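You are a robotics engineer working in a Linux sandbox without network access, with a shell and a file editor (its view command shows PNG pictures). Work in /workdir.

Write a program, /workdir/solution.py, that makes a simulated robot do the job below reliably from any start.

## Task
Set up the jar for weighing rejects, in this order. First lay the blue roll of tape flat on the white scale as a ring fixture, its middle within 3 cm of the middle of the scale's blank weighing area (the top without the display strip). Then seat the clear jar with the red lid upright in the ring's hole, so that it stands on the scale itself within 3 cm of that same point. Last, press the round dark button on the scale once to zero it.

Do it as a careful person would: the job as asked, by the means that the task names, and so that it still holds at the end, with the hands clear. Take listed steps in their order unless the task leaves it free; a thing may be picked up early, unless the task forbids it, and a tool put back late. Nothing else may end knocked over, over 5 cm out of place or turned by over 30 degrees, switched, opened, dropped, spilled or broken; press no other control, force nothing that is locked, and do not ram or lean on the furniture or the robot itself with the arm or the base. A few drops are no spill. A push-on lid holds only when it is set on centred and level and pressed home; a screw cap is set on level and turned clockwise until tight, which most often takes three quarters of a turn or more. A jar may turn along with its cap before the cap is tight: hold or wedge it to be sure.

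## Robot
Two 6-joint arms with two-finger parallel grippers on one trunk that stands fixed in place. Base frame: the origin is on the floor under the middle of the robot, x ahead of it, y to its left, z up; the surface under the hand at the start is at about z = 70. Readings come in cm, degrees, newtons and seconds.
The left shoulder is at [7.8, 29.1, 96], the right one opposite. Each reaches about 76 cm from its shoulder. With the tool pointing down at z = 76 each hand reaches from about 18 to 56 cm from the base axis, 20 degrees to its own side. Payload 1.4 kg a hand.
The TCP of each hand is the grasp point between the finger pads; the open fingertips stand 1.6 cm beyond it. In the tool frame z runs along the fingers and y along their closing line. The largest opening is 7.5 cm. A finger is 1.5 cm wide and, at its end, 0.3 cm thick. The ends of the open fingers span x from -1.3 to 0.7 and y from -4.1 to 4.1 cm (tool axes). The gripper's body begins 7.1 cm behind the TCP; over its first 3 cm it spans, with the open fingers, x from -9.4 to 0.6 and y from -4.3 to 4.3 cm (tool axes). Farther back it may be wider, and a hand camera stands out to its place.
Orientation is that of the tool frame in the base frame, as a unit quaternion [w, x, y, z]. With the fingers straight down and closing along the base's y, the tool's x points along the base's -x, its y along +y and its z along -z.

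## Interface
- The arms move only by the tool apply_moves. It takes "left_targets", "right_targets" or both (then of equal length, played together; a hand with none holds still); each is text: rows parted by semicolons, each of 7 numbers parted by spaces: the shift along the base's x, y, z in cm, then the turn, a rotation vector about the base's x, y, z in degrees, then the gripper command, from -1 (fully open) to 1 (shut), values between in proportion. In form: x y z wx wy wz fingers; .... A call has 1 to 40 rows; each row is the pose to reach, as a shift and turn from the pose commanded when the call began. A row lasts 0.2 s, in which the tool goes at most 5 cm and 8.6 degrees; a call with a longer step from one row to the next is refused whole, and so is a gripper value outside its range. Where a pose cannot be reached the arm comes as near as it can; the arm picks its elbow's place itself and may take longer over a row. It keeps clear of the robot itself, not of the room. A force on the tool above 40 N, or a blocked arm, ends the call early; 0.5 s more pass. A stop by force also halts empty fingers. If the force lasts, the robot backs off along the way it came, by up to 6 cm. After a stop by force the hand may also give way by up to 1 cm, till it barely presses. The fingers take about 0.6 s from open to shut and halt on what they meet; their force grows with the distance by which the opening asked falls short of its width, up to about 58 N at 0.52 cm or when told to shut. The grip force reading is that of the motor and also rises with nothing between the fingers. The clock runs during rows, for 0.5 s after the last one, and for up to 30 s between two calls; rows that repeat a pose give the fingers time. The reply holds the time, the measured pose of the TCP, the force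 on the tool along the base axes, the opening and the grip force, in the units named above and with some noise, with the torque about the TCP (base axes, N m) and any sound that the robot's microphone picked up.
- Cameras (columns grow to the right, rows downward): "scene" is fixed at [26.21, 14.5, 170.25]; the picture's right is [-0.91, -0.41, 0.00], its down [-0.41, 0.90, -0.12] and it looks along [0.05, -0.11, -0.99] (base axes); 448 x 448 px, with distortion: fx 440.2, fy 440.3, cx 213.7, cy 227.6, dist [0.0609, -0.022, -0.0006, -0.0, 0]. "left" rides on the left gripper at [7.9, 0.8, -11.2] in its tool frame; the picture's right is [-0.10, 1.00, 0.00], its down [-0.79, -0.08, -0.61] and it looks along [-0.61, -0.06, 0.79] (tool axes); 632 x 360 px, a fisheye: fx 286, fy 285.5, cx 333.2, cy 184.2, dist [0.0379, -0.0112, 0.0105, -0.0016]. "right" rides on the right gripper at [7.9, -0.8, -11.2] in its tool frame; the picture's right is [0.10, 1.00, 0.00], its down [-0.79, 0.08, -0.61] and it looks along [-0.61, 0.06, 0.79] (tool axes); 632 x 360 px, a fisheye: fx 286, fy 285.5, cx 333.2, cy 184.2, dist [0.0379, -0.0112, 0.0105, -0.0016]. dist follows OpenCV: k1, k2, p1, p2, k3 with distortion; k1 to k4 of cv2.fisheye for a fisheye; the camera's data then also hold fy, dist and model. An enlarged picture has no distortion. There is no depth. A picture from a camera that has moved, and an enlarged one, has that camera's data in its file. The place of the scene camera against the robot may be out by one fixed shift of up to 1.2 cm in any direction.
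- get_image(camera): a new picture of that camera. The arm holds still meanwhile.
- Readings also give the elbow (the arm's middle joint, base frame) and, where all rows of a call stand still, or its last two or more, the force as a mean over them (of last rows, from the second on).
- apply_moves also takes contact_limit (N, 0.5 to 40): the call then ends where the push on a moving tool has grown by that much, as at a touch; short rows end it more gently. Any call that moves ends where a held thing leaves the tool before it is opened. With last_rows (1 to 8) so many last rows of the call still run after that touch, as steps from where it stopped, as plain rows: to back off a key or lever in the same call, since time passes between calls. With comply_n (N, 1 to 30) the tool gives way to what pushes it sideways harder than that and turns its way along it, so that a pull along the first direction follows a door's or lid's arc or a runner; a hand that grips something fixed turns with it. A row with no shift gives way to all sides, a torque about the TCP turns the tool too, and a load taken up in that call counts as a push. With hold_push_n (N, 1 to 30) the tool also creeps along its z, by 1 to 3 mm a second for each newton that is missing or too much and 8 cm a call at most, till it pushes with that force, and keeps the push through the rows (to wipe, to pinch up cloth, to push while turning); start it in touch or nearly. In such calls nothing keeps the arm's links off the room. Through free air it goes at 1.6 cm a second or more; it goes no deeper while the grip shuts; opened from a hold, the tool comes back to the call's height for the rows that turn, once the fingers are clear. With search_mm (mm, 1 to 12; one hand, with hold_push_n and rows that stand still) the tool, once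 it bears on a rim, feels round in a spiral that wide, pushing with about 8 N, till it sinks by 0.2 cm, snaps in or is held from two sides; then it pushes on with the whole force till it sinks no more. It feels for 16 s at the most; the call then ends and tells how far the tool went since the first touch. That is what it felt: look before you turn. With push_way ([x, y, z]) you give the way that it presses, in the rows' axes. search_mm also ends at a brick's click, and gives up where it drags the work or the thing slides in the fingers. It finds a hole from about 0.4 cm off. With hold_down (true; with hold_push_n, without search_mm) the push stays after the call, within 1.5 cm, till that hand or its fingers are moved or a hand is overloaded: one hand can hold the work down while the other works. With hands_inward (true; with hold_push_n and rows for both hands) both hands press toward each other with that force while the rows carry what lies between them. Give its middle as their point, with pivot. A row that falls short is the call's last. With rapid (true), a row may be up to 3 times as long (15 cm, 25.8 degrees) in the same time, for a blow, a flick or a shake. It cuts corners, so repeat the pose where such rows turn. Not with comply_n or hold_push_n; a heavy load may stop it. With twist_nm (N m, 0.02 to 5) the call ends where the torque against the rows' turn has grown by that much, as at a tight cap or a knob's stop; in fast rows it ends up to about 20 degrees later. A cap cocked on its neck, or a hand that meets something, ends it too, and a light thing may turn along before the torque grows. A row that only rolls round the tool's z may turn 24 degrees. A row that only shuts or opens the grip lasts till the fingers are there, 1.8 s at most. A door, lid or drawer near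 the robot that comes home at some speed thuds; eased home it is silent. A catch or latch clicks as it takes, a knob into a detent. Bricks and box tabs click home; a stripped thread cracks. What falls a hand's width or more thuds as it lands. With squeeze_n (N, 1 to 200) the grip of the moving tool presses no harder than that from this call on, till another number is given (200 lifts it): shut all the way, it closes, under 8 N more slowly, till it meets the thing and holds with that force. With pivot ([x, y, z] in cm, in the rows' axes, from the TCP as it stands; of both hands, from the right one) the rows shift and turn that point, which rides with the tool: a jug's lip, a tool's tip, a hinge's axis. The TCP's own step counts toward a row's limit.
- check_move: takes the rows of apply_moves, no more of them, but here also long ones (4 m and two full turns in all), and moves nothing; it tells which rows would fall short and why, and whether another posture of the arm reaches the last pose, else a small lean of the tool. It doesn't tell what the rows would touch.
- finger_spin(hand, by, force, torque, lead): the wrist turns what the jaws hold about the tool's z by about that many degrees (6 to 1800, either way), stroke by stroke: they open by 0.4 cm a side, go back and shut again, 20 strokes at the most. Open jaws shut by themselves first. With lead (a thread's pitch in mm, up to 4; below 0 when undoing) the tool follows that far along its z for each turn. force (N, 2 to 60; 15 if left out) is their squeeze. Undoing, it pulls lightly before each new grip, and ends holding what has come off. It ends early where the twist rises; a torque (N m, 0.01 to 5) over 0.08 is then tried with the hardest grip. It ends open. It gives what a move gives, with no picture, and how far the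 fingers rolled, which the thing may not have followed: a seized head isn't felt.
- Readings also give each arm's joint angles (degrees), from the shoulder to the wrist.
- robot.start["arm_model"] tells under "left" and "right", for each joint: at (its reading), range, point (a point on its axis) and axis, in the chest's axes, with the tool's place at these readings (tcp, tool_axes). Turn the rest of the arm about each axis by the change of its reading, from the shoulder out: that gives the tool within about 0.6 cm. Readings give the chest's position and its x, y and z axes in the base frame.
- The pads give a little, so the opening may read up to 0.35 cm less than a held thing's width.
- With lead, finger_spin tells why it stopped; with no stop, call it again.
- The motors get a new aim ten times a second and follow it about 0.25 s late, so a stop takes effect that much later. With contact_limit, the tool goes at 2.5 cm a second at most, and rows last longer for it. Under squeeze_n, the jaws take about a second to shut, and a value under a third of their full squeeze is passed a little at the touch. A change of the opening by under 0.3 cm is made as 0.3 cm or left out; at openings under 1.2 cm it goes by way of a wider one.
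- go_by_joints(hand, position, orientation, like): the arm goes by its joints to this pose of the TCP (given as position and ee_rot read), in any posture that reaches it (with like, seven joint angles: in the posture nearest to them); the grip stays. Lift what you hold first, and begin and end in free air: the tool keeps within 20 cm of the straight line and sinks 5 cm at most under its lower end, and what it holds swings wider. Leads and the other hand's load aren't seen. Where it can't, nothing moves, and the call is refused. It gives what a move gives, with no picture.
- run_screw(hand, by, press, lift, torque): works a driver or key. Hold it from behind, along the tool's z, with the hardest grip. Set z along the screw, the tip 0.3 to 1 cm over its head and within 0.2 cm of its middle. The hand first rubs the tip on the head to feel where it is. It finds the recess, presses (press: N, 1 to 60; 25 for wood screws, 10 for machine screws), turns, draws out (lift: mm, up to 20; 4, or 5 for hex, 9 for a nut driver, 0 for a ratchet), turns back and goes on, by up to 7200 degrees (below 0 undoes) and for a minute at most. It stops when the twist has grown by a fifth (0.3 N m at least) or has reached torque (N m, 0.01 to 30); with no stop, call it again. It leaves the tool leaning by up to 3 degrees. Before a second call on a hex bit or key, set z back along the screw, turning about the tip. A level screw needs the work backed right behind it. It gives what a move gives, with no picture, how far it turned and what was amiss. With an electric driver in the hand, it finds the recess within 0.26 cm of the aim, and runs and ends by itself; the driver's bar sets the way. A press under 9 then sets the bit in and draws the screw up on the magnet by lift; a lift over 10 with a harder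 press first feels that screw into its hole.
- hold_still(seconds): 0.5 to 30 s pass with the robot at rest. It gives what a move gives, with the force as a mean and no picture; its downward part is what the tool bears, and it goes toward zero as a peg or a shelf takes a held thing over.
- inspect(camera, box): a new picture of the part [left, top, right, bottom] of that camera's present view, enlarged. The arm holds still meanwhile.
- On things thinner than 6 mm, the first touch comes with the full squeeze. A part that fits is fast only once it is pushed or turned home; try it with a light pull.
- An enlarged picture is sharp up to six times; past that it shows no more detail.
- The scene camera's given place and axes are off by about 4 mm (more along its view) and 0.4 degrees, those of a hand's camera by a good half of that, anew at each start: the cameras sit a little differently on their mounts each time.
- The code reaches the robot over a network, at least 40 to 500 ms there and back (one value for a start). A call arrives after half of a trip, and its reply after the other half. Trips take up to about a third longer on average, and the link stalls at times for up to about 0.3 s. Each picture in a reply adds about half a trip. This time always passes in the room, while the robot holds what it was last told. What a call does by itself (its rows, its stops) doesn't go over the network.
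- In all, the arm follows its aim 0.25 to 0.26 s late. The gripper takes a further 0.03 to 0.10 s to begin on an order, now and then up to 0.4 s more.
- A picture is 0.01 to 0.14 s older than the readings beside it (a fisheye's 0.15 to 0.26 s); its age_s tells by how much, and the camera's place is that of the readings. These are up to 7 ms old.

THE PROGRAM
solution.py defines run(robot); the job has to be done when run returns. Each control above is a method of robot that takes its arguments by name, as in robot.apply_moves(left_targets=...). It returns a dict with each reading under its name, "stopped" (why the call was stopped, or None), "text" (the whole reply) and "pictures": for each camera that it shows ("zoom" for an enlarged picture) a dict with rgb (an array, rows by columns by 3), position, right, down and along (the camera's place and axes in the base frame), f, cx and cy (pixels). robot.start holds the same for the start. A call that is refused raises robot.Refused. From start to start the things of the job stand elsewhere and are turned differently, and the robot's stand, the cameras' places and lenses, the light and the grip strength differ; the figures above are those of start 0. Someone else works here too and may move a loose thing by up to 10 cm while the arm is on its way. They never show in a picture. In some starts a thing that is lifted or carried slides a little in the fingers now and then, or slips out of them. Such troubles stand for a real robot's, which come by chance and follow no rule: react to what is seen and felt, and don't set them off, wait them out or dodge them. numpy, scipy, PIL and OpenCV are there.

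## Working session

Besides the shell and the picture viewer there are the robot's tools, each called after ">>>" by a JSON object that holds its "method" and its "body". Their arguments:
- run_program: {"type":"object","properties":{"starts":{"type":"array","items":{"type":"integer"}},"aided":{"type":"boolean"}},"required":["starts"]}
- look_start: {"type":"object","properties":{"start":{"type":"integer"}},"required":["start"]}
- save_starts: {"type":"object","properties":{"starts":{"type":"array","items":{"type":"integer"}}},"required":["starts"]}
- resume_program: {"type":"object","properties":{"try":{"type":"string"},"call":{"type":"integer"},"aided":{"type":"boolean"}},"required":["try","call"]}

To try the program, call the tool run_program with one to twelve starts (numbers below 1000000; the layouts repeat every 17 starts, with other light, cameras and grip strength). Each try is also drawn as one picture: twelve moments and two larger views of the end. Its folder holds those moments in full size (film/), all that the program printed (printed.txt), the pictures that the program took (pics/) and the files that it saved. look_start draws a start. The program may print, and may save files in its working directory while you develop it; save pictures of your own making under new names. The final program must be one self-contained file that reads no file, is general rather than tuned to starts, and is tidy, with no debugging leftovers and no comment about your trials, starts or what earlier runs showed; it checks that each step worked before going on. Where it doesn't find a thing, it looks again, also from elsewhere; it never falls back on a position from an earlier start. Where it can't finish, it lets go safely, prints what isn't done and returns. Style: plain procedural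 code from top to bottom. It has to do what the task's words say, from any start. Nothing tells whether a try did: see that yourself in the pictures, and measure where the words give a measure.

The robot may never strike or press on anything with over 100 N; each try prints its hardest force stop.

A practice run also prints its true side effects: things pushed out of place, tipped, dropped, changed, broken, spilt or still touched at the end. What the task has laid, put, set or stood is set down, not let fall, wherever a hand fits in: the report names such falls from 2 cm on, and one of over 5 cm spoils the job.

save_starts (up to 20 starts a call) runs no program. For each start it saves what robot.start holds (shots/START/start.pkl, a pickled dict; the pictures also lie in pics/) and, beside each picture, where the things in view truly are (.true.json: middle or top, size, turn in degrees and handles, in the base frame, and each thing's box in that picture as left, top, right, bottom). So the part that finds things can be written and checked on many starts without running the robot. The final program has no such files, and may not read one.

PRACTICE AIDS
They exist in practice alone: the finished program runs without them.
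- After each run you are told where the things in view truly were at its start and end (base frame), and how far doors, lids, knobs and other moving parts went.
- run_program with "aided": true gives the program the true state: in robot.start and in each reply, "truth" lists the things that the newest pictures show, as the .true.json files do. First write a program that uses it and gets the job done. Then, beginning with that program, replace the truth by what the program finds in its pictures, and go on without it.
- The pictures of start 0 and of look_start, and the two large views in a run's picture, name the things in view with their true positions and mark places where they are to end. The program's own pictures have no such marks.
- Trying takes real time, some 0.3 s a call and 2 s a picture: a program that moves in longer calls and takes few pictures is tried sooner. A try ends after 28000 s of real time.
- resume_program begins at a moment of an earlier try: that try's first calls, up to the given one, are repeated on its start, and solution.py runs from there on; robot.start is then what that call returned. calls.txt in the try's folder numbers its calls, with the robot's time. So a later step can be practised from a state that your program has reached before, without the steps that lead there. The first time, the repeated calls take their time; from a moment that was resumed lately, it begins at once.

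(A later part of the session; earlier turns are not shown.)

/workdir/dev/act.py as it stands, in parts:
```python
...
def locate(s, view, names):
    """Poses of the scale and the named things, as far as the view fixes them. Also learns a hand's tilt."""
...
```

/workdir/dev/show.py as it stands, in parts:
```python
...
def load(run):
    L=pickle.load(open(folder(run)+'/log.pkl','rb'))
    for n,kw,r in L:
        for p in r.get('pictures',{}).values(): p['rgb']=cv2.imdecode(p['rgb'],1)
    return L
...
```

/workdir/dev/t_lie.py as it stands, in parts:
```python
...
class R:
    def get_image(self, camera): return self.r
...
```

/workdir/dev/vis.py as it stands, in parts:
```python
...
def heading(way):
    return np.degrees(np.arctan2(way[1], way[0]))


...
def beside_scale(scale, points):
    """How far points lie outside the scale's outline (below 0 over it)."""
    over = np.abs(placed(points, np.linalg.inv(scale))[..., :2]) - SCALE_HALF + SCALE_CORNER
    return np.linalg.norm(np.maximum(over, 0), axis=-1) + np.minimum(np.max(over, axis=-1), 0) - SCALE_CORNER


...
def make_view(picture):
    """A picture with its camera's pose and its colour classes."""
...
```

>>> {"method": "run_program", "body": {"starts": [200,201,202,203,204,205,206,207,208,209], "aided": false}}

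```text
start 200: the program ran to its end; ended at 129 s after 106 calls; force stops 0; side effects: none; picture: runs/024_start200/film.png
truly, at the start (base frame, cm): masking tape middle [45.8, -17.5, 71.2], turned 90.0 degrees; kitchen scale pan top [41.8, 7.0, 71.8], turned -90.0 degrees; reject jar middle [39.1, 40.5, 74.4], turned 157.0 degrees; kitchen scale tare button middle [31.4, 1.5, 71.9], slid to -0.0 (shut 0.0, open 0.2); jar lid middle [39.1, 40.5, 78.4], turned 157.0 degrees; kitchen scale middle [40.0, 7.0, 70.9], turned -90.0 degrees; rubber stamp middle [58.0, 27.0, 73.4], turned -95.0 degrees; white parts tray middle [60.5, -45.0, 71.5], turned 93.0 degrees; desk lamp middle [62.5, 36.6, 92.8], turned 20.0 degrees; green parts tray middle [61.5, -26.0, 71.7], turned 84.0 degrees; cord lock plunger middle [70.9, -43.2, 70.2], turned -62.0 degrees; cord lock plunger middle [71.9, -45.2, 70.2], turned -36.0 degrees; cord lock plunger middle [71.7, -41.3, 70.2], turned 41.0 degrees; desk lamp switch middle [64.4, 45.0, 72.2], slid to -0.0 (shut 0.0, open 0.2); cord lock plunger middle [72.6, -47.4, 70.2], turned -176.0 degrees; cord lock housing middle [72.8, -42.9, 70.4], turned 104.0 degrees
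truly, at the end (base frame, cm): masking tape middle [41.7, 7.2, 73.0], turned 151.0 degrees; kitchen scale pan top [41.8, 7.0, 71.8], turned -90.0 degrees; reject jar middle [41.7, 7.1, 76.2], turned 112.0 degrees; kitchen scale tare button middle [31.4, 1.5, 71.9], slid to -0.0 (shut 0.0, open 0.2); jar lid middle [41.7, 7.1, 80.2], turned 112.0 degrees; desk lamp middle [62.5, 36.6, 92.8], turned 20.0 degrees; kitchen scale middle [40.0, 7.0, 70.9], turned -90.0 degrees; rubber stamp middle [58.0, 27.0, 73.4], turned -95.0 degrees; green parts tray middle [61.5, -26.0, 71.7], turned 84.0 degrees; white parts tray middle [60.5, -45.0, 71.5], turned 93.0 degrees; desk lamp switch middle [64.4, 45.0, 72.2], slid to -0.0 (shut 0.0, open 0.2)
truly, parts that move: kitchen scale tare button slides from 0 (shut) to 2 (open) mm: -0 at the start, -0 to 2 on the way, -0 at the end; desk lamp switch slides from 0 (shut) to 2 (open) mm: -0 at the start, -0 to -0 on the way, -0 at the end; cord lock button slides from 0 (shut) to 3 (open) mm: -0 at the start, -0 to -0 on the way, -0 at the end
Done.

start 201: the program ran to its end; ended at 125 s after 114 calls; force stops 0; side effects: none; picture: runs/024_start201/film.png
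truly, at the start (base frame, cm): masking tape middle [39.2, -24.5, 71.2], turned 127.0 degrees; kitchen scale pan top [41.8, 7.0, 71.8], turned -90.0 degrees; reject jar middle [43.2, 35.2, 74.4], turned 100.0 degrees; kitchen scale tare button middle [31.4, 1.5, 71.9], slid to -0.0 (shut 0.0, open 0.2); jar lid middle [43.2, 35.2, 78.4], turned 100.0 degrees; kitchen scale middle [40.0, 7.0, 70.9], turned -90.0 degrees; rubber stamp middle [58.0, 27.0, 73.4], turned -95.0 degrees; desk lamp middle [62.5, 36.6, 92.8], turned 20.0 degrees; green parts tray middle [61.5, -26.0, 71.7], turned 84.0 degrees; finished cord lock middle [70.8, -14.9, 70.8], turned -167.0 degrees; finished cord lock middle [70.7, -11.0, 70.8], turned 109.0 degrees; finished cord lock middle [70.9, -7.2, 70.8], turned -132.0 degrees; blue parts tray middle [73.0, -11.0, 71.7], turned 94.0 degrees; desk lamp switch middle [64.4, 44.9, 72.2], slid to -0.0 (shut 0.0, open 0.2); finished cord lock middle [75.0, -10.9, 70.8], turned 21.0 degrees; finished cord lock middle [75.0, -14.7, 70.8], turned 20.0 degrees
truly, at the end (base frame, cm): masking tape middle [41.9, 7.1, 73.0], turned 174.0 degrees; kitchen scale pan top [41.8, 7.0, 71.8], turned -90.0 degrees; reject jar middle [41.9, 6.9, 76.2], turned 71.0 degrees; kitchen scale tare button middle [31.4, 1.5, 71.9], slid to -0.0 (shut 0.0, open 0.2); jar lid middle [41.9, 6.9, 80.2], turned 71.0 degrees; desk lamp middle [62.5, 36.6, 92.8], turned 20.0 degrees; rubber stamp middle [58.0, 27.0, 73.4], turned -95.0 degrees; kitchen scale middle [40.0, 7.0, 70.9], turned -90.0 degrees; green parts tray middle [61.5, -26.0, 71.7], turned 84.0 degrees; white parts tray middle [60.5, -45.0, 71.5], turned 93.0 degrees; desk lamp switch middle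 [64.4, 44.9, 72.2], slid to -0.0 (shut 0.0, open 0.2)
truly, parts that move: kitchen scale tare button slides from 0 (shut) to 2 (open) mm: -0 at the start, -0 to 2 on the way, -0 at the end; desk lamp switch slides from 0 (shut) to 2 (open) mm: -0 at the start, -0 to -0 on the way, -0 at the end; cord lock button slides from 0 (shut) to 3 (open) mm: -0 at the start, -0 to -0 on the way, -0 at the end
Done.

start 202: the program ran to its end; ended at 126 s after 122 calls; force stops 0; side effects: none; picture: runs/024_start202/film.png
truly, at the start (base frame, cm): masking tape middle [31.0, -30.3, 71.2], turned -98.0 degrees; kitchen scale pan top [41.8, -3.0, 71.8], turned -90.0 degrees; reject jar middle [27.1, 22.2, 74.4], turned 151.0 degrees; kitchen scale tare button middle [31.4, -8.5, 71.9], slid to -0.0 (shut 0.0, open 0.2); jar lid middle [27.1, 22.2, 78.4], turned 151.0 degrees; kitchen scale middle [40.0, -3.0, 70.9], turned -90.0 degrees; rubber stamp middle [58.0, 17.0, 73.4], turned -95.0 degrees; desk lamp middle [62.5, 26.6, 92.8], turned 20.0 degrees; green parts tray middle [61.5, -36.0, 71.7], turned 84.0 degrees
truly, at the end (base frame, cm): masking tape middle [41.8, -2.7, 73.0], turned -34.0 degrees; kitchen scale pan top [41.8, -3.0, 71.8], turned -90.0 degrees; reject jar middle [41.7, -2.7, 76.2], turned 60.0 degrees; kitchen scale tare button middle [31.4, -8.5, 71.9], slid to -0.0 (shut 0.0, open 0.2); desk lamp middle [62.5, 26.6, 92.8], turned 20.0 degrees; jar lid middle [41.7, -2.7, 80.2], turned 60.0 degrees; rubber stamp middle [58.0, 17.0, 73.4], turned -95.0 degrees; green parts tray middle [61.5, -36.0, 71.7], turned 84.0 degrees; kitchen scale middle [40.0, -3.0, 70.9], turned -90.0 degrees; desk lamp switch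 middle [64.4, 34.9, 72.2], slid to -0.0 (shut 0.0, open 0.2); white parts tray middle [60.5, -55.0, 71.5], turned 93.0 degrees
truly, parts that move: kitchen scale tare button slides from 0 (shut) to 2 (open) mm: -0 at the start, -0 to 2 on the way, -0 at the end; desk lamp switch slides from 0 (shut) to 2 (open) mm: -0 at the start, -0 to -0 on the way, -0 at the end; cord lock button slides from 0 (shut) to 3 (open) mm: -0 at the start, -0 to -0 on the way, -0 at the end
Done.

start 203: the program ran to its end; ended at 150 s after 139 calls; force stops 0; side effects: none; picture: runs/024_start203/film.png
truly, at the start (base frame, cm): masking tape middle [32.2, -29.0, 71.2], turned -48.0 degrees; kitchen scale pan top [41.8, 2.0, 71.8], turned -90.0 degrees; reject jar middle [31.8, 18.5, 74.4], turned -78.0 degrees; kitchen scale tare button middle [31.4, -3.5, 71.9], slid to -0.0 (shut 0.0, open 0.2); jar lid middle [31.8, 18.5, 78.4], turned -78.0 degrees; kitchen scale middle [40.0, 2.0, 70.9], turned -90.0 degrees; rubber stamp middle [58.0, 22.0, 73.4], turned -95.0 degrees; desk lamp middle [62.5, 31.6, 92.8], turned 20.0 degrees; index card middle [74.0, 23.0, 70.0], turned -88.0 degrees
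truly, at the end (base frame, cm): masking tape middle [41.8, 2.3, 73.0], turned 13.0 degrees; kitchen scale pan top [41.8, 2.0, 71.8], turned -90.0 degrees; reject jar middle [41.9, 2.0, 76.2], turned -108.0 degrees; kitchen scale tare button middle [31.4, -3.5, 71.9], slid to -0.0 (shut 0.0, open 0.2); desk lamp middle [62.5, 31.6, 92.8], turned 20.0 degrees; jar lid middle [41.9, 2.0, 80.2], turned -108.0 degrees; rubber stamp middle [58.0, 22.0, 73.4], turned -95.0 degrees; green parts tray middle [61.5, -31.0, 71.7], turned 84.0 degrees; kitchen scale middle [40.0, 2.0, 70.9], turned -90.0 degrees; desk lamp switch middle [64.4, 39.9, 72.2], slid to -0.0 (shut 0.0, open 0.2); white parts tray middle [60.5, -50.0, 71.5], turned 93.0 degrees
truly, parts that move: kitchen scale tare button slides from 0 (shut) to 2 (open) mm: -0 at the start, -0 to 2 on the way, -0 at the end; desk lamp switch slides from 0 (shut) to 2 (open) mm: -0 at the start, -0 to -0 on the way, -0 at the end; cord lock button slides from 0 (shut) to 3 (open) mm: -0 at the start, -0 to -0 on the way, -0 at the end
Done.

start 204: the program ran to its end; ended at 172 s after 145 calls; force stops 0; side effects: none; picture: runs/024_start204/film.png
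truly, at the start (base frame, cm): masking tape middle [35.5, -23.3, 71.2], turned 160.0 degrees; kitchen scale pan top [46.8, 2.0, 71.8], turned -90.0 degrees; reject jar middle [45.7, 36.7, 74.4], turned -119.0 degrees; kitchen scale tare button middle [36.4, -3.5, 71.9], slid to -0.0 (shut 0.0, open 0.2); jar lid middle [45.7, 36.7, 78.4], turned -119.0 degrees; kitchen scale middle [45.0, 2.0, 70.9], turned -90.0 degrees; rubber stamp middle [63.0, 22.0, 73.4], turned -95.0 degrees; desk lamp middle [67.5, 31.6, 92.8], turned 20.0 degrees
truly, at the end (base frame, cm): masking tape middle [46.4, 1.8, 73.0], turned 172.0 degrees; kitchen scale pan top [46.8, 2.0, 71.8], turned -90.0 degrees; reject jar middle [46.4, 1.9, 76.2], turned -164.0 degrees; kitchen scale tare button middle [36.4, -3.5, 71.9], slid to -0.0 (shut 0.0, open 0.2); jar lid middle [46.4, 1.9, 80.2], turned -164.0 degrees; desk lamp middle [67.5, 31.6, 92.8], turned 20.0 degrees; rubber stamp middle [63.0, 22.0, 73.4], turned -95.0 degrees; kitchen scale middle [45.0, 2.0, 70.9], turned -90.0 degrees; green parts tray middle [66.5, -31.0, 71.7], turned 84.0 degrees
truly, parts that move: kitchen scale tare button slides from 0 (shut) to 2 (open) mm: -0 at the start, -0 to 2 on the way, -0 at the end; cord lock button slides from 0 (shut) to 3 (open) mm: -0 at the start, -0 to -0 on the way, -0 at the end; desk lamp switch slides from 0 (shut) to 2 (open) mm: -0 at the start, -0 to -0 on the way, -0 at the end
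Done.

start 205: the program ran to its end; ended at 117 s after 119 calls; force stops 0; side effects: none; picture: runs/024_start205/film.png
truly, at the start (base frame, cm): masking tape middle [42.9, -37.7, 71.2], turned -173.0 degrees; kitchen scale pan top [41.8, -3.0, 71.8], turned -90.0 degrees; reject jar middle [33.0, 11.0, 74.4], turned -62.0 degrees; kitchen scale tare button middle [31.4, -8.5, 71.9], slid to -0.0 (shut 0.0, open 0.2); jar lid middle [33.0, 11.0, 78.4], turned -62.0 degrees; kitchen scale middle [40.0, -3.0, 70.9], turned -90.0 degrees; rubber stamp middle [58.0, 17.0, 73.4], turned -95.0 degrees; white parts tray middle [60.5, -55.0, 71.5], turned 93.0 degrees; desk lamp middle [62.5, 26.6, 92.8], turned 20.0 degrees
truly, at the end (base frame, cm): masking tape middle [41.8, -2.6, 73.0], turned -128.0 degrees; kitchen scale pan top [41.8, -3.0, 71.8], turned -90.0 degrees; reject jar middle [42.0, -2.8, 76.2], turned -77.0 degrees; kitchen scale tare button middle [31.4, -8.5, 71.9], slid to -0.0 (shut 0.0, open 0.2); desk lamp middle [62.5, 26.6, 92.8], turned 20.0 degrees; jar lid middle [42.0, -2.8, 80.2], turned -77.0 degrees; rubber stamp middle [58.0, 17.0, 73.4], turned -95.0 degrees; kitchen scale middle [40.0, -3.0, 70.9], turned -90.0 degrees; green parts tray middle [61.5, -36.0, 71.7], turned 84.0 degrees; desk lamp switch middle [64.4, 34.9, 72.2], slid to -0.0 (shut 0.0, open 0.2); white parts tray middle [60.5, -55.0, 71.5], turned 93.0 degrees
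truly, parts that move: kitchen scale tare button slides from 0 (shut) to 2 (open) mm: -0 at the start, -0 to 2 on the way, -0 at the end; desk lamp switch slides from 0 (shut) to 2 (open) mm: -0 at the start, -0 to -0 on the way, -0 at the end; cord lock button slides from 0 (shut) to 3 (open) mm: -0 at the start, -0 to -0 on the way, -0 at the end
Done.

start 206: the program ran to its end; ended at 119 s after 106 calls; force stops 0; side effects: none; picture: runs/024_start206/film.png
truly, at the start (base frame, cm): masking tape middle [33.0, -21.9, 71.2], turned 0.0 degrees; kitchen scale pan top [41.8, 2.0, 71.8], turned -90.0 degrees; reject jar middle [32.8, 30.2, 74.4], turned -146.0 degrees; kitchen scale tare button middle [31.4, -3.5, 71.9], slid to -0.0 (shut 0.0, open 0.2); jar lid middle [32.8, 30.2, 78.4], turned -146.0 degrees; kitchen scale middle [40.0, 2.0, 70.9], turned -90.0 degrees; rubber stamp middle [58.0, 22.0, 73.4], turned -95.0 degrees; desk lamp middle [62.5, 31.6, 92.8], turned 20.0 degrees; desk lamp switch middle [64.4, 40.0, 72.2], slid to -0.0 (shut 0.0, open 0.2); index card middle [74.0, 23.0, 70.0], turned -88.0 degrees
truly, at the end (base frame, cm): masking tape middle [41.7, 2.2, 73.0], turned 15.0 degrees; kitchen scale pan top [41.8, 2.0, 71.8], turned -90.0 degrees; reject jar middle [41.5, 2.3, 76.2], turned 172.0 degrees; kitchen scale tare button middle [31.4, -3.5, 71.9], slid to -0.0 (shut 0.0, open 0.2); desk lamp middle [62.5, 31.6, 92.8], turned 20.0 degrees; jar lid middle [41.5, 2.3, 80.2], turned 172.0 degrees; rubber stamp middle [58.0, 22.0, 73.4], turned -95.0 degrees; green parts tray middle [61.5, -31.0, 71.7], turned 84.0 degrees; kitchen scale middle [40.0, 2.0, 70.9], turned -90.0 degrees; desk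 lamp switch middle [64.4, 40.0, 72.2], slid to -0.0 (shut 0.0, open 0.2); white parts tray middle [60.5, -50.0, 71.5], turned 93.0 degrees
truly, parts that move: kitchen scale tare button slides from 0 (shut) to 2 (open) mm: -0 at the start, -0 to 2 on the way, -0 at the end; desk lamp switch slides from 0 (shut) to 2 (open) mm: -0 at the start, -0 to -0 on the way, -0 at the end; cord lock button slides from 0 (shut) to 3 (open) mm: -0 at the start, -0 to -0 on the way, -0 at the end
Done.

start 207: the program ran to its end; ended at 127 s after 125 calls; force stops 0; side effects: none; picture: runs/024_start207/film.png
truly, at the start (base frame, cm): masking tape middle [47.1, -19.7, 71.2], turned -45.0 degrees; kitchen scale pan top [46.8, 7.0, 71.8], turned -90.0 degrees; reject jar middle [44.1, 29.4, 74.4], turned 178.0 degrees; kitchen scale tare button middle [36.4, 1.5, 71.9], slid to -0.0 (shut 0.0, open 0.2); jar lid middle [44.1, 29.4, 78.4], turned 178.0 degrees; kitchen scale middle [45.0, 7.0, 70.9], turned -90.0 degrees; rubber stamp middle [63.0, 27.0, 73.4], turned -95.0 degrees; desk lamp middle [67.5, 36.6, 92.8], turned 20.0 degrees; green parts tray middle [66.5, -26.0, 71.7], turned 84.0 degrees; cord lock button middle [75.1, -11.2, 70.8], slid to -0.0 (shut 0.0, open 0.3); finished cord lock middle [75.7, -11.0, 70.8], turned 109.0 degrees; finished cord lock middle [75.8, -14.9, 70.8], turned -167.0 degrees; desk lamp switch middle [69.4, 44.9, 72.2], slid to -0.0 (shut 0.0, open 0.2); finished cord lock middle [75.9, -7.2, 70.8], turned -132.0 degrees; cord lock button middle [76.0, -15.5, 70.8], slid to -0.0 (shut 0.0, open 0.3)
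truly, at the end (base frame, cm): masking tape middle [46.7, 7.7, 73.0], turned -28.0 degrees; kitchen scale pan top [46.8, 7.0, 71.8], turned -90.0 degrees; reject jar middle [46.8, 7.8, 76.2], turned 150.0 degrees; kitchen scale tare button middle [36.4, 1.5, 71.9], slid to -0.0 (shut 0.0, open 0.2); jar lid middle [46.8, 7.8, 80.2], turned 150.0 degrees; kitchen scale middle [45.0, 7.0, 70.9], turned -90.0 degrees; desk lamp middle [67.5, 36.6, 92.8], turned 20.0 degrees; rubber stamp middle [63.0, 27.0, 73.4], turned -95.0 degrees; green parts tray middle [66.5, -26.0, 71.7], turned 84.0 degrees; white parts tray middle [65.5, -45.0, 71.5], turned 93.0 degrees
truly, parts that move: kitchen scale tare button slides from 0 (shut) to 2 (open) mm: -0 at the start, -0 to 2 on the way, -0 at the end; cord lock button slides from 0 (shut) to 3 (open) mm: -0 at the start, -0 to -0 on the way, -0 at the end; desk lamp switch slides from 0 (shut) to 2 (open) mm: -0 at the start, -0 to -0 on the way, -0 at the end
Done.

start 208: the program ran to its end; ended at 165 s after 147 calls; force stops 0; side effects: none; picture: runs/024_start208/film.png
truly, at the start (base frame, cm): masking tape middle [35.0, -25.9, 71.2], turned 148.0 degrees; kitchen scale pan top [46.8, 2.0, 71.8], turned -90.0 degrees; reject jar middle [33.3, 26.7, 74.4], turned -70.0 degrees; kitchen scale tare button middle [36.4, -3.5, 71.9], slid to -0.0 (shut 0.0, open 0.2); jar lid middle [33.3, 26.7, 78.4], turned -70.0 degrees; kitchen scale middle [45.0, 2.0, 70.9], turned -90.0 degrees; rubber stamp middle [63.0, 22.0, 73.4], turned -95.0 degrees; desk lamp middle [67.5, 31.6, 92.8], turned 20.0 degrees; index card middle [79.0, 23.0, 70.0], turned -88.0 degrees
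truly, at the end (base frame, cm): masking tape middle [46.6, 0.7, 73.0], turned 179.0 degrees; kitchen scale pan top [46.5, 1.8, 71.8], turned -88.0 degrees; reject jar middle [47.2, 1.0, 76.2], turned -74.0 degrees; kitchen scale tare button middle [36.4, -4.2, 71.9], slid to -0.0 (shut 0.0, open 0.2); jar lid middle [47.2, 1.0, 80.2], turned -74.0 degrees; desk lamp middle [67.5, 31.6, 92.8], turned 20.0 degrees; rubber stamp middle [63.0, 22.0, 73.4], turned -95.0 degrees; kitchen scale middle [44.7, 1.7, 70.9], turned -88.0 degrees; green parts tray middle [66.5, -31.0, 71.7], turned 84.0 degrees
truly, parts that move: kitchen scale tare button slides from 0 (shut) to 2 (open) mm: -0 at the start, -0 to 2 on the way, -0 at the end; desk lamp switch slides from 0 (shut) to 2 (open) mm: -0 at the start, -0 to -0 on the way, -0 at the end; cord lock button slides from 0 (shut) to 3 (open) mm: -0 at the start, -0 to -0 on the way, -0 at the end
Done.

start 209: the program ran to its end; ended at 149 s after 115 calls; force stops 0; side effects: none; picture: runs/024_start209/film.png
truly, at the start (base frame, cm): masking tape middle [34.3, -31.6, 71.2], turned 151.0 degrees; kitchen scale pan top [46.8, 2.0, 71.8], turned -90.0 degrees; reject jar middle [30.7, 25.3, 74.4], turned 100.0 degrees; kitchen scale tare button middle [36.4, -3.5, 71.9], slid to -0.0 (shut 0.0, open 0.2); jar lid middle [30.7, 25.3, 78.4], turned 100.0 degrees; kitchen scale middle [45.0, 2.0, 70.9], turned -90.0 degrees; rubber stamp middle [63.0, 22.0, 73.4], turned -95.0 degrees; green parts tray middle [66.5, -31.0, 71.7], turned 84.0 degrees; desk lamp middle [67.5, 31.6, 92.8], turned 20.0 degrees
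truly, at the end (base frame, cm): masking tape middle [47.1, 2.3, 73.0], turned -164.0 degrees; kitchen scale pan top [46.8, 2.0, 71.8], turned -90.0 degrees; reject jar middle [47.3, 2.1, 76.2], turned 84.0 degrees; kitchen scale tare button middle [36.4, -3.5, 71.9], slid to -0.0 (shut 0.0, open 0.2); jar lid middle [47.3, 2.1, 80.2], turned 84.0 degrees; desk lamp middle [67.5, 31.6, 92.8], turned 20.0 degrees; rubber stamp middle [63.0, 22.0, 73.4], turned -95.0 degrees; kitchen scale middle [45.0, 2.0, 70.9], turned -90.0 degrees; green parts tray middle [66.5, -31.0, 71.7], turned 84.0 degrees
truly, parts that move: kitchen scale tare button slides from 0 (shut) to 2 (open) mm: -0 at the start, -0 to 2 on the way, -0 at the end; cord lock button slides from 0 (shut) to 3 (open) mm: -0 at the start, -0 to -0 on the way, -0 at the end; desk lamp switch slides from 0 (shut) to 2 (open) mm: -0 at the start, -0 to -0 on the way, -0 at the end
Done.
```

View /workdir/runs/024_start208/film.png

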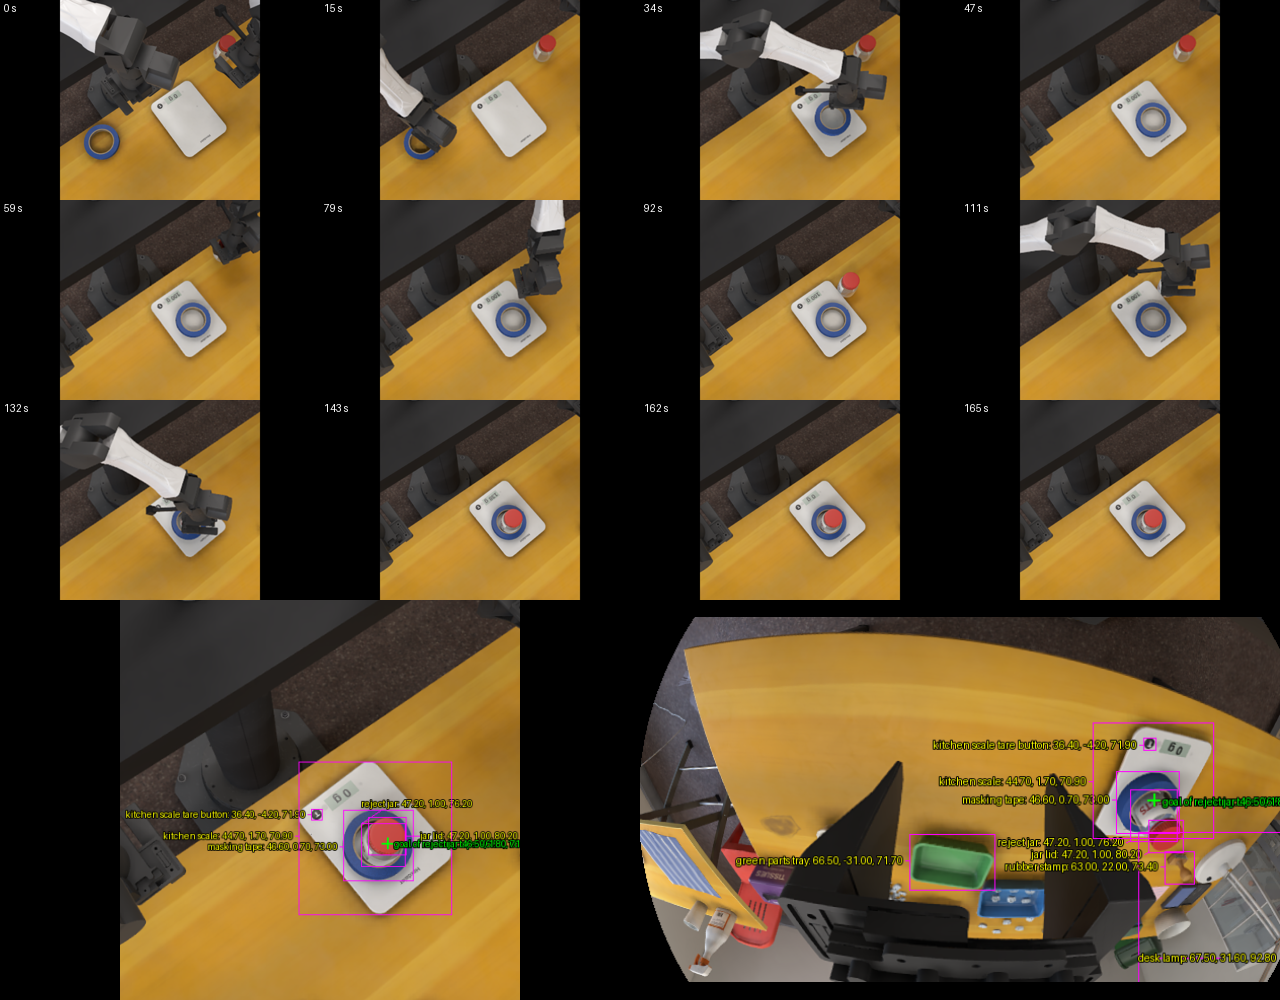

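```bash
cd /workdir && ls runs/024_start208 runs/024_start208/film; ls runs/024_start208/pics | wc -l; cut -c1-200 runs/024_start208/calls.txt | head -160
```

```text
runs/024_start208:
calls.txt
film
film.png
pics
printed.txt
solution.py

runs/024_start208/film:
00_0s.png
01_15s.png
02_34s.png
03_47s.png
04_59s.png
05_79s.png
06_92s.png
07_111s.png
08_132s.png
09_143s.png
10_162s.png
11_165s.png
124
1 1.8 s apply_moves
2 3.9 s apply_moves
3 4.0 s get_image
4 4.5 s get_image
5 4.9 s get_image
6 7.6 s apply_moves
7 7.7 s get_image
8 9.7 s apply_moves
9 9.9 s get_image
10 11.2 s apply_moves
11 12.2 s apply_moves
12 12.4 s get_image
13 13.7 s apply_moves
14 15.2 s apply_moves
15 16.6 s apply_moves
16 19.3 s apply_moves
17 19.4 s get_image
18 21.2 s apply_moves
19 21.4 s get_image
20 23.5 s apply_moves
21 23.7 s get_image
22 25.6 s apply_moves
23 25.8 s get_image
24 27.7 s apply_moves
25 27.9 s get_image
26 29.8 s apply_moves
27 30.0 s get_image
28 31.9 s apply_moves
29 32.1 s get_image
30 34.1 s apply_moves
31 34.3 s get_image
32 34.5 s get_image
33 35.8 s apply_moves
34 36.0 s get_image
35 37.1 s apply_moves
36 38.4 s apply_moves
37 39.4 s apply_moves
38 41.1 s apply_moves
39 42.3 s apply_moves
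40 44.0 s apply_moves
41 47.0 s apply_moves
42 47.1 s get_image
43 47.6 s get_image
44 48.1 s get_image
45 50.2 s apply_moves
46 50.4 s get_image
47 51.9 s apply_moves
48 52.1 s get_image
49 53.5 s apply_moves
50 53.6 s get_image
51 54.9 s apply_moves
52 57.0 s apply_moves
53 58.8 s apply_moves
54 61.3 s apply_moves
55 61.4 s get_image
56 63.0 s apply_moves
57 63.1 s get_image
58 65.2 s apply_moves
59 65.4 s get_image
60 67.3 s apply_moves
61 67.5 s get_image
62 69.6 s apply_moves
63 69.8 s get_image
64 72.4 s apply_moves
65 72.6 s get_image
66 73.7 s apply_moves
67 73.9 s get_image
68 75.4 s apply_moves
69 75.6 s get_image
70 77.1 s apply_moves
71 77.3 s get_image
72 78.6 s apply_moves
73 79.7 s apply_moves
74 80.7 s apply_moves
75 80.8 s get_image
76 82.0 s apply_moves
77 83.2 s apply_moves
78 84.3 s apply_moves
79 86.4 s apply_moves
80 87.6 s apply_moves
81 89.7 s apply_moves
82 91.7 s apply_moves
83 91.8 s get_image
84 92.4 s get_image
85 92.9 s get_image
86 95.2 s apply_moves
87 99.1 s apply_moves
88 99.2 s get_image
89 101.0 s apply_moves
90 101.1 s get_image
91 102.6 s apply_moves
92 103.7 s apply_moves
93 104.7 s apply_moves
94 104.9 s get_image
95 106.2 s apply_moves
96 108.5 s apply_moves
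97 110.8 s apply_moves
98 113.0 s apply_moves
99 113.2 s get_image
100 115.3 s apply_moves
101 115.4 s get_image
102 117.6 s apply_moves
103 117.7 s get_image
104 119.7 s apply_moves
105 119.8 s get_image
106 121.7 s apply_moves
107 121.9 s get_image
108 122.1 s get_image
109 123.4 s apply_moves
110 123.5 s get_image
111 124.8 s apply_moves
112 125.8 s apply_moves
113 127.1 s apply_moves
114 128.3 s apply_moves
115 129.3 s apply_moves
116 130.4 s apply_moves
117 131.7 s apply_moves
118 132.7 s apply_moves
119 133.8 s apply_moves
120 135.4 s apply_moves
121 136.7 s apply_moves
122 138.5 s apply_moves
123 140.4 s apply_moves
124 143.3 s apply_moves
125 143.4 s get_image
126 143.9 s get_image
127 144.3 s get_image
128 148.1 s apply_moves
129 148.3 s get_image
130 149.9 s apply_moves
131 150.0 s get_image
132 151.3 s apply_moves
133 151.4 s get_image
134 152.7 s apply_moves
135 154.4 s apply_moves
136 155.4 s apply_moves
137 157.4 s apply_moves
138 158.6 s apply_moves
139 161.5 s apply_moves
140 161.7 s get_image
141 162.1 s get_image
142 162.5 s get_image
143 163.1 s get_image
144 163.3 s inspect
145 163.5 s get_image
146 164.0 s get_image
147 164.4 s get_image
```

```bash
cd /workdir && ls runs/024_start208/pics | grep png | tr '\n' ' '; python - <<'EOF'
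import glob,json,numpy as np
from PIL import Image, ImageDraw
fs=sorted(glob.glob('/workdir/runs/024_start208/pics/*left.png'))
for f in fs:
    j=json.load(open(f[:-4]+'.json'))
    print(f[-16:], np.round(j['position'],1), np.round(j['along'],2))
EOF
```

```text
000_left.png 000_right.png 000_scene.png 003_scene.png 004_left.png 005_right.png 007_right.png 010_right.png 013_right.png 019_right.png 022_right.png 024_right.png 026_right.png 029_right.png 031_right.png 033_right.png 036_right.png 037_right.png 039_right.png 049_scene.png 050_left.png 051_right.png 053_left.png 055_left.png 058_left.png 064_left.png 066_left.png 069_left.png 071_left.png 073_left.png 076_left.png 078_left.png 080_left.png 082_left.png 087_left.png 097_scene.png 098_left.png 099_right.png 103_right.png 105_right.png 110_right.png 116_right.png 118_right.png 121_right.png 123_right.png 125_right.png 126_right.png 128_right.png 146_scene.png 147_left.png 148_right.png 150_left.png 152_left.png 155_left.png 163_scene.png 164_left.png 165_right.png 166_scene.png 167_zoom.png 168_scene.png 169_left.png 170_right.png ics/000_left.png [ 32.4  18.1 100.4] [ 0.61 -0.06 -0.79]
ics/004_left.png [ 23.4  32.7 106. ] [ 0.61 -0.05 -0.79]
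ics/050_left.png [ 23.2  32.7 106. ] [ 0.61 -0.05 -0.79]
ics/053_left.png [21.4 29.6 98.9] [ 0.68 -0.24 -0.7 ]
ics/055_left.png [23.8 29.6 94.4] [ 0.69 -0.23 -0.69]
ics/058_left.png [23.9 29.9 92. ] [ 0.68 -0.23 -0.69]
ics/064_left.png [23.8 29.8 85. ] [ 0.68 -0.22 -0.7 ]
ics/066_left.png [23.4 29.9 87. ] [ 0.67 -0.22 -0.71]
ics/069_left.png [26.2 26.2 87.9] [ 0.69 -0.25 -0.68]
ics/071_left.png [28.5 22.2 87.6] [ 0.66 -0.28 -0.69]
ics/073_left.png [30.7 18.6 90. ] [ 0.66 -0.31 -0.69]
ics/076_left.png [33.2 14.6 91.9] [ 0.64 -0.33 -0.7 ]
ics/078_left.png [33.2 14.6 91.9] [ 0.64 -0.33 -0.7 ]
ics/080_left.png [32.3 16.6 90.9] [ 0.61 -0.35 -0.71]
ics/082_left.png [31.7 18.9 90.4] [ 0.6  -0.39 -0.7 ]
ics/087_left.png [31.7 18.8 86.7] [ 0.6  -0.39 -0.69]
ics/098_left.png [ 23.4  32.  106.5] [ 0.59 -0.03 -0.81]
ics/147_left.png [ 23.   32.4 106.6] [ 0.58 -0.05 -0.81]
ics/150_left.png [31.4  1.5 97. ] [ 0.37 -0.48 -0.8 ]
ics/152_left.png [32.   1.8 89.9] [ 0.35 -0.48 -0.8 ]
ics/155_left.png [32.1  2.1 87.3] [ 0.35 -0.49 -0.8 ]
ics/164_left.png [ 23.   32.5 106.7] [ 0.61 -0.05 -0.79]
ics/169_left.png [ 23.   32.5 106.7] [ 0.61 -0.05 -0.79]
```

```bash
cd /workdir && python - <<'EOF'
from PIL import Image, ImageDraw
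ids=['069','071','073','076','078','080','082','087','098']
W,H=474,270
m=Image.new('RGB',(W*3,H*3))
for i,k in enumerate(ids):
    im=Image.open(f'runs/024_start208/pics/{k}_left.png').convert('RGB').resize((W,H))
    ImageDraw.Draw(im).text((4,4),k,fill=(255,255,0))
    m.paste(im,((i%3)*W,(i//3)*H))
m.save('pics/m1.png')
EOF
```

```text
(no output)
```

View /workdir/pics/m1.png

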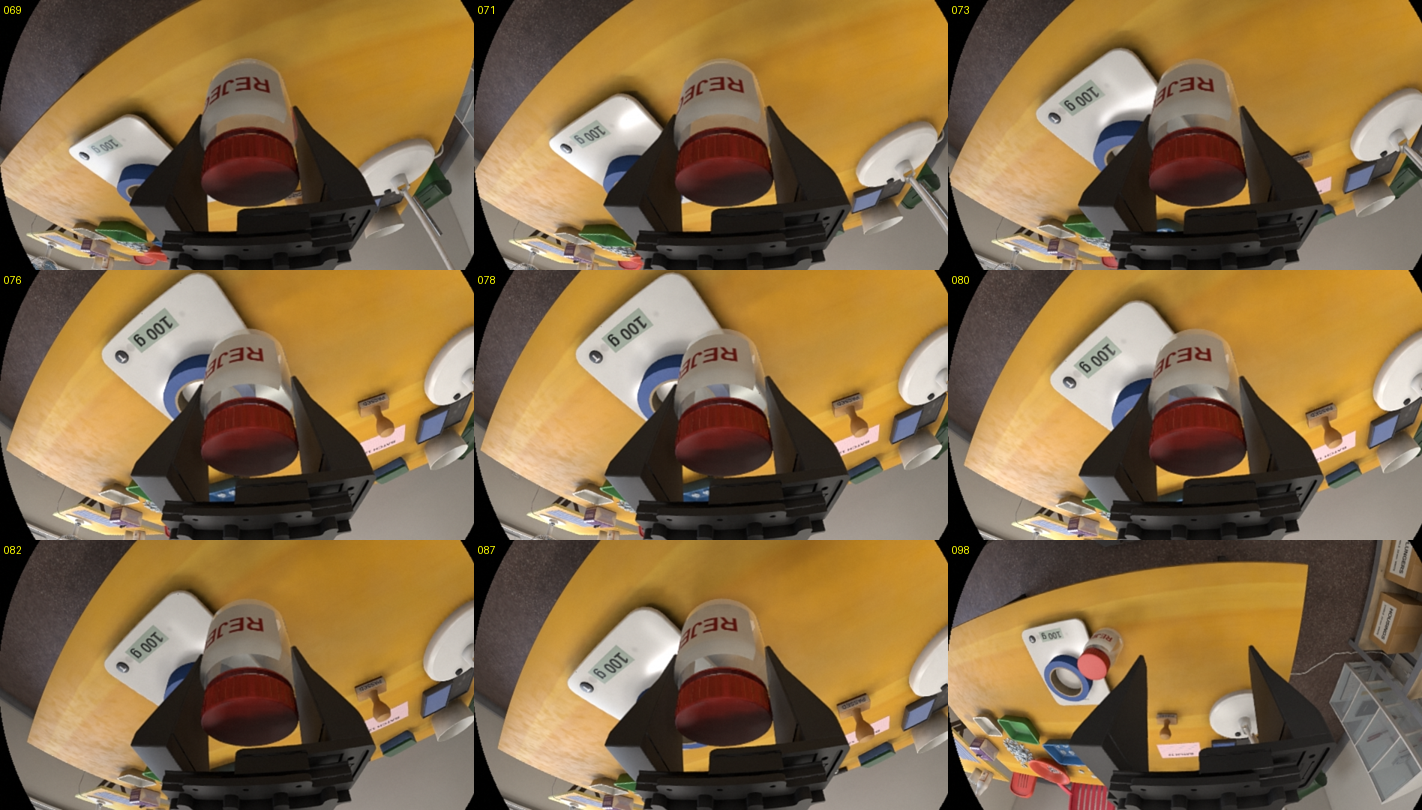

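```bash
cd /workdir && python - <<'EOF'
import json,numpy as np,solution as S
from PIL import Image
np.set_printoptions(precision=2,suppress=True)
def pic(k):
    f=f'runs/024_start208/pics/{k}'
    j=json.load(open(f+'.json')); j['rgb']=np.array(Image.open(f+'.png').convert('RGB'))
    return j
for k in ['003_scene','049_scene','097_scene','146_scene','163_scene']:
    v={**S.make_view(pic(k)),'camera':'scene'}
    s={'things':{},'levelled':set()}
    f=S.locate(s,v,('ring','jar'))
    print(k,{n:(p[:3,3],round(S.heading(p[:,0]),1)) for n,p in f.items()}, 'jar gap', S.beside_scale(f['scale'],f['jar'][:3,3])-S.JAR_R)
for k in sorted(__import__('glob').glob('runs/024_start208/pics/1[0-2]*_right.json')):
    j=json.load(open(k)); print(k[-15:],np.round(j['position'],1),np.round(j['along'],2))
EOF
python - <<'EOF'
from PIL import Image, ImageDraw
ids=['103','105','110','116','118','121','123','126','128']
W,H=474,270
m=Image.new('RGB',(W*3,H*3))
for i,k in enumerate(ids):
    im=Image.open(f'/workdir/runs/024_start208/pics/{k}_right.png').convert('RGB').resize((W,H))
    ImageDraw.Draw(im).text((4,4),k,fill=(255,255,0))
    m.paste(im,((i%3)*W,(i//3)*H))
m.save('/workdir/pics/m1.png')
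EOF
```

```text
003_scene {'scale': (array([44.55,  1.29, 70.07]), np.float64(-0.2)), 'ring': (array([ 34.43, -26.62,  70.07]), np.float64(0.0)), 'jar': (array([32.93, 25.96, 70.07]), np.float64(0.0))} jar gap 13.183529576195458
049_scene {'scale': (array([44.54,  1.3 , 70.04]), np.float64(-0.2)), 'ring': (array([46.34,  1.66, 71.84]), np.float64(0.0)), 'jar': (array([32.91, 25.98, 70.04]), np.float64(0.0))} jar gap 13.204854650321078
097_scene {'scale': (array([44.54,  1.3 , 70.05]), np.float64(-0.2)), 'ring': (array([46.34,  1.66, 71.85]), np.float64(0.0)), 'jar': (array([40.11, 12.97, 70.05]), np.float64(0.0))} jar gap -0.04587587518356573
146_scene {'scale': (array([44.27,  0.98, 70.01]), np.float64(2.3)), 'ring': (array([46.14,  0.02, 71.81]), np.float64(0.0)), 'jar': (array([46.74,  0.3 , 71.81]), np.float64(0.0))} jar gap -10.914960286602202
163_scene {'scale': (array([44.27,  0.98, 70.01]), np.float64(2.3)), 'ring': (array([46.14,  0.02, 71.81]), np.float64(0.0)), 'jar': (array([46.74,  0.3 , 71.81]), np.float64(0.0))} jar gap -10.921713417769748
/103_right.json [28.9  0.9 96.8] [ 0.54  0.61 -0.57]
/105_right.json [33.5  4.3 92.9] [ 0.54  0.64 -0.55]
/110_right.json [33.2  4.  90.7] [ 0.54  0.64 -0.56]
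/116_right.json [33.2  4.3 83.3] [ 0.53  0.64 -0.56]
/118_right.json [32.9  3.9 86.3] [ 0.51  0.62 -0.6 ]
/121_right.json [35.2  1.  91.3] [ 0.55  0.64 -0.54]
/123_right.json [37.1 -3.3 90.1] [ 0.54  0.63 -0.56]
/125_right.json [39.  -7.1 90. ] [ 0.53  0.64 -0.56]
/126_right.json [39.  -7.1 90. ] [ 0.53  0.64 -0.56]
/128_right.json [39.6 -8.6 89.6] [ 0.53  0.64 -0.56]
```

View /workdir/pics/m1.png

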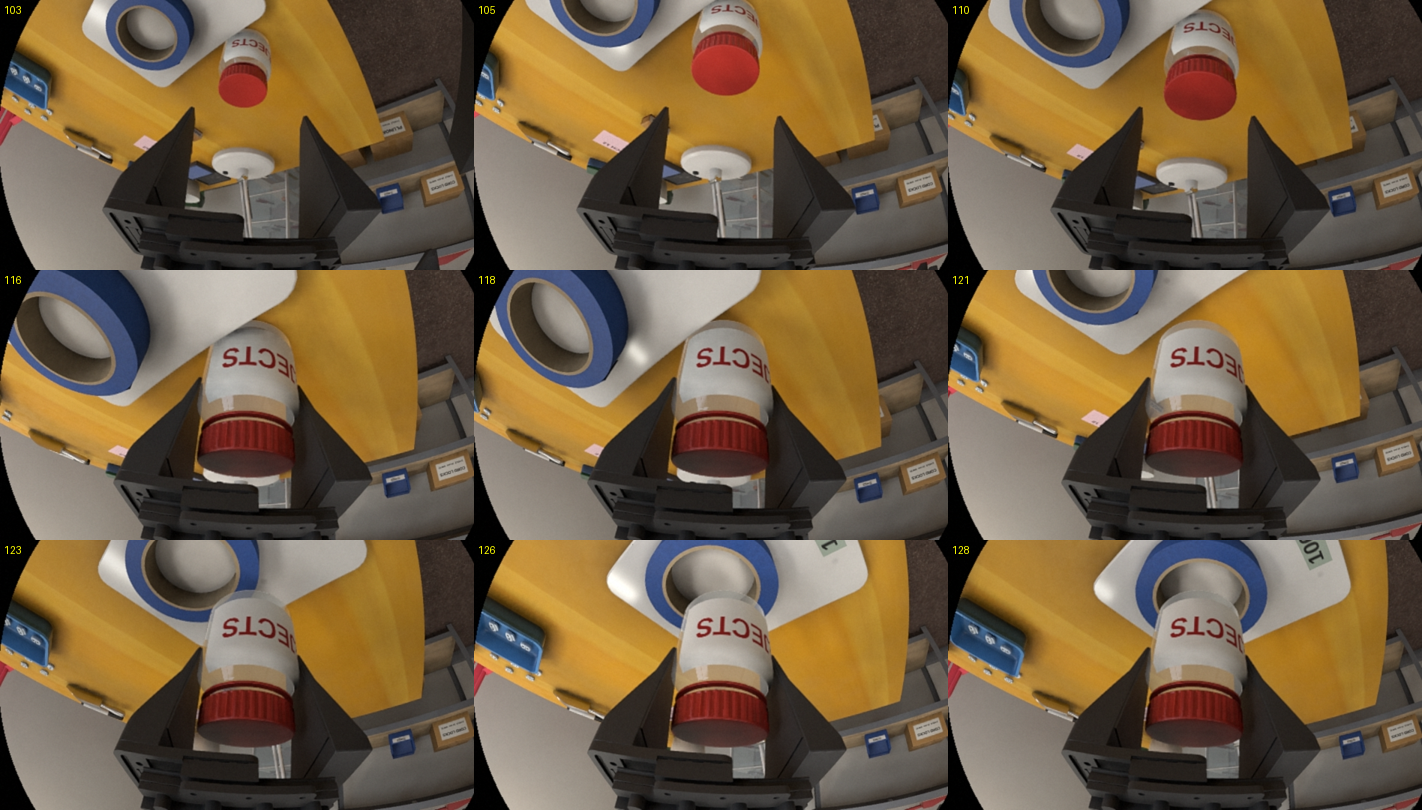

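```bash
cd /workdir && cp solution.py dev/final_a.py && cat dev/vis.py dev/act.py dev/wrap.py > solution.py && cat > /tmp/patch.py <<'EOF'
EOF
sed -n 1,40p dev/lines.py; sed -n 1,60p dev/summ.py
```

```text
import sys, re
sys.path.insert(0,'dev')
from show import folder
a,b=int(sys.argv[2]),int(sys.argv[3]); n=0
for l in open(folder(sys.argv[1])+'/printed.txt'):
    m=re.match(r'(\d+) ',l)
    if m: n=int(m.group(1))
    if a<=n<=b and l.strip():
        l=re.sub(r'stopped in row (\d+) \(\w+ hand\): the force on the tool changed.*',r'TOUCH\1',l)
        l=l.replace("get_image {'camera': ",'img ').replace("{'contact_limit': ",'cl').replace(", ('btn', -0.0)","")
        print(re.sub(r' +',' ',l.rstrip())[:210])
"""One line a try: events from the logs (and from the truth, where aided)."""
import sys, glob, pickle, re, numpy as np
np.set_printoptions(precision=1, suppress=True, linewidth=200, legacy='1.25')
def tr(r, name):
    for t in r.get('truth', []):
        if t['name'] == name: return t
def summ(d):
    L = pickle.load(open(d + '/log.pkl', 'rb'))
    out = []; last = {}; rd = L[0][2]; was = {}
    for i, (n, kw, r) in enumerate(L):
        if 'left_position' in r: rd = r
        if r.get('heard'): out.append((i, f"{r['heard']}"))
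        if r.get('stopped'): out.append((i, "STOP " + re.sub(r'.*hand\): ', '', r['stopped'])[:30]))
        for name in ('masking tape', 'reject jar', 'kitchen scale'):
            t = tr(r, name)
            if not t: continue
            c = np.array(t['centre'])
            held = any(np.linalg.norm(c - rd[h + '_position']) < (7 if 'tape' in name else 4) and rd[h + '_gripper_force'] > 5 and (1 < rd[h + '_opening'] < 3 if 'tape' in name else rd[h + '_opening'] > 5) for h in ('left', 'right'))
            if held:
                if t['tilt'] > 3 and t['tilt'] > was.get(name, 0) + 1: out.append((i, f"held {name[-4:]} tilt {t['tilt']}"))
                was[name] = max(t['tilt'], was.get(name, 0))
            else:
                if name in last and np.linalg.norm(c - last[name]) > 0.45:
                    out.append((i, f"{'let' if name in was else 'MOVED'} {name[-4:]} {c - last[name]} tilt {t['tilt']}"))
                was.pop(name, None)
            last[name] = c
    n = 0; end = ''
    for l in open(d + '/printed.txt'):
        m = re.match(r'(\d+) ', l)
        if m: n = int(m.group(1))
        elif re.match(r'\s+\* (held up|zero before True)', l): out.append((n, l.strip()[2:]))
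        elif l.strip() and not l.startswith(' '): end += l.strip()[:100]
    e = L[-1][2]; fin = ''
    if tr(e, 'kitchen scale pan') and tr(e, 'reject jar') and tr(e, 'masking tape'):
        p = np.array(tr(e, 'kitchen scale pan')['top'][:2])
        fin = ' '.join('%.1f@%.1f' % (np.linalg.norm(tr(e, k)['centre'][:2] - p), tr(e, k)['centre'][2]) for k in ('masking tape', 'reject jar'))
        fin += ' d%.1f' % np.linalg.norm(np.subtract(tr(e, 'masking tape')['centre'][:2], tr(e, 'reject jar')['centre'][:2]))
    print(d.split('/')[-1], len(L), 'calls', '%.0fs' % rd['time'], fin, end, ' | '.join(f'{i} {x}' for i, x in sorted(out)))
for a in sys.argv[1:]:
    pat = f'runs/{int(a.split("_")[0]):03d}_start' + (a.split('_')[1] if '_' in a else '*')
    for d in sorted(glob.glob(pat), key=lambda x: int(x.split('start')[1])): summ(d)
```

```bash
cd /workdir && cat > solution.py <<'EOF'
def run(robot):
    for cam in ("right",):
        r = robot.get_image(camera=cam)
        print([(t['name'], t.get('centre'), t.get('tilt')) for t in r['truth'] if t['name'] in ('masking tape', 'reject jar', 'kitchen scale')])
    r = robot.hold_still(seconds=0.5)
    print(r['right_position'], r['right_opening'], r['right_wrist_force'])
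EOF
```

```text
(no output)
```

>>> {"method": "resume_program", "body": {"try": "runs/024_start208", "call": 109, "aided": true}}

```text
start 208: the program ran to its end; ended at 125 s after 2 calls; force stops 0; side effects: pick jar is still touched; picture: runs/025_start208/film.png
truly, at the start (base frame, cm): masking tape middle [35.0, -25.9, 71.2], turned 148.0 degrees; kitchen scale pan top [46.8, 2.0, 71.8], turned -90.0 degrees; reject jar middle [33.3, 26.7, 74.4], turned -70.0 degrees; kitchen scale tare button middle [36.4, -3.5, 71.9], slid to -0.0 (shut 0.0, open 0.2); jar lid middle [33.3, 26.7, 78.4], turned -70.0 degrees; kitchen scale middle [45.0, 2.0, 70.9], turned -90.0 degrees; rubber stamp middle [63.0, 22.0, 73.4], turned -95.0 degrees; desk lamp middle [67.5, 31.6, 92.8], turned 20.0 degrees; index card middle [79.0, 23.0, 70.0], turned -88.0 degrees
truly, at the end (base frame, cm): masking tape middle [46.6, 0.7, 73.0], turned 179.0 degrees; kitchen scale pan top [46.5, 1.8, 71.8], turned -88.0 degrees; reject jar middle [46.8, 0.8, 80.8], turned -75.0 degrees; kitchen scale tare button middle [36.4, -4.2, 71.9], slid to -0.0 (shut 0.0, open 0.2); jar lid middle [46.8, 0.8, 84.8], turned -75.0 degrees; kitchen scale middle [44.7, 1.7, 70.9], turned -88.0 degrees; rubber stamp middle [63.0, 22.0, 73.4], turned -95.0 degrees; blue parts tray middle [78.0, -16.0, 71.7], turned 94.0 degrees; finished cord lock middle [80.1, -12.2, 70.8], turned -84.0 degrees; cord lock button middle [79.8, -15.3, 70.8], slid to -0.0 (shut 0.0, open 0.3); green parts tray middle [66.5, -31.0, 71.7], turned 84.0 degrees; finished cord lock middle [80.0, -15.9, 70.8], turned 21.0 degrees; cord lock button middle [79.8, -19.1, 70.8], slid to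 -0.0 (shut 0.0, open 0.3); desk lamp middle [67.5, 31.6, 92.8], turned 20.0 degrees; finished cord lock middle [80.0, -19.7, 70.8], turned 20.0 degrees; index card middle [79.0, 23.0, 70.0], turned -88.0 degrees
truly, parts that move: kitchen scale tare button slides from 0 (shut) to 2 (open) mm: -0 at the start, -0 to -0 on the way, -0 at the end; cord lock button slides from 0 (shut) to 3 (open) mm: -0 at the start, -0 to -0 on the way, -0 at the end
[('masking tape', [46.6, 0.7, 73.0], 0), ('reject jar', [46.8, 0.8, 80.8], 0), ('kitchen scale', [44.7, 1.7, 70.9], 0)]
[46.65, -0.01, 81.49] 6.32 [3.2, 2.0, -1.2]
```

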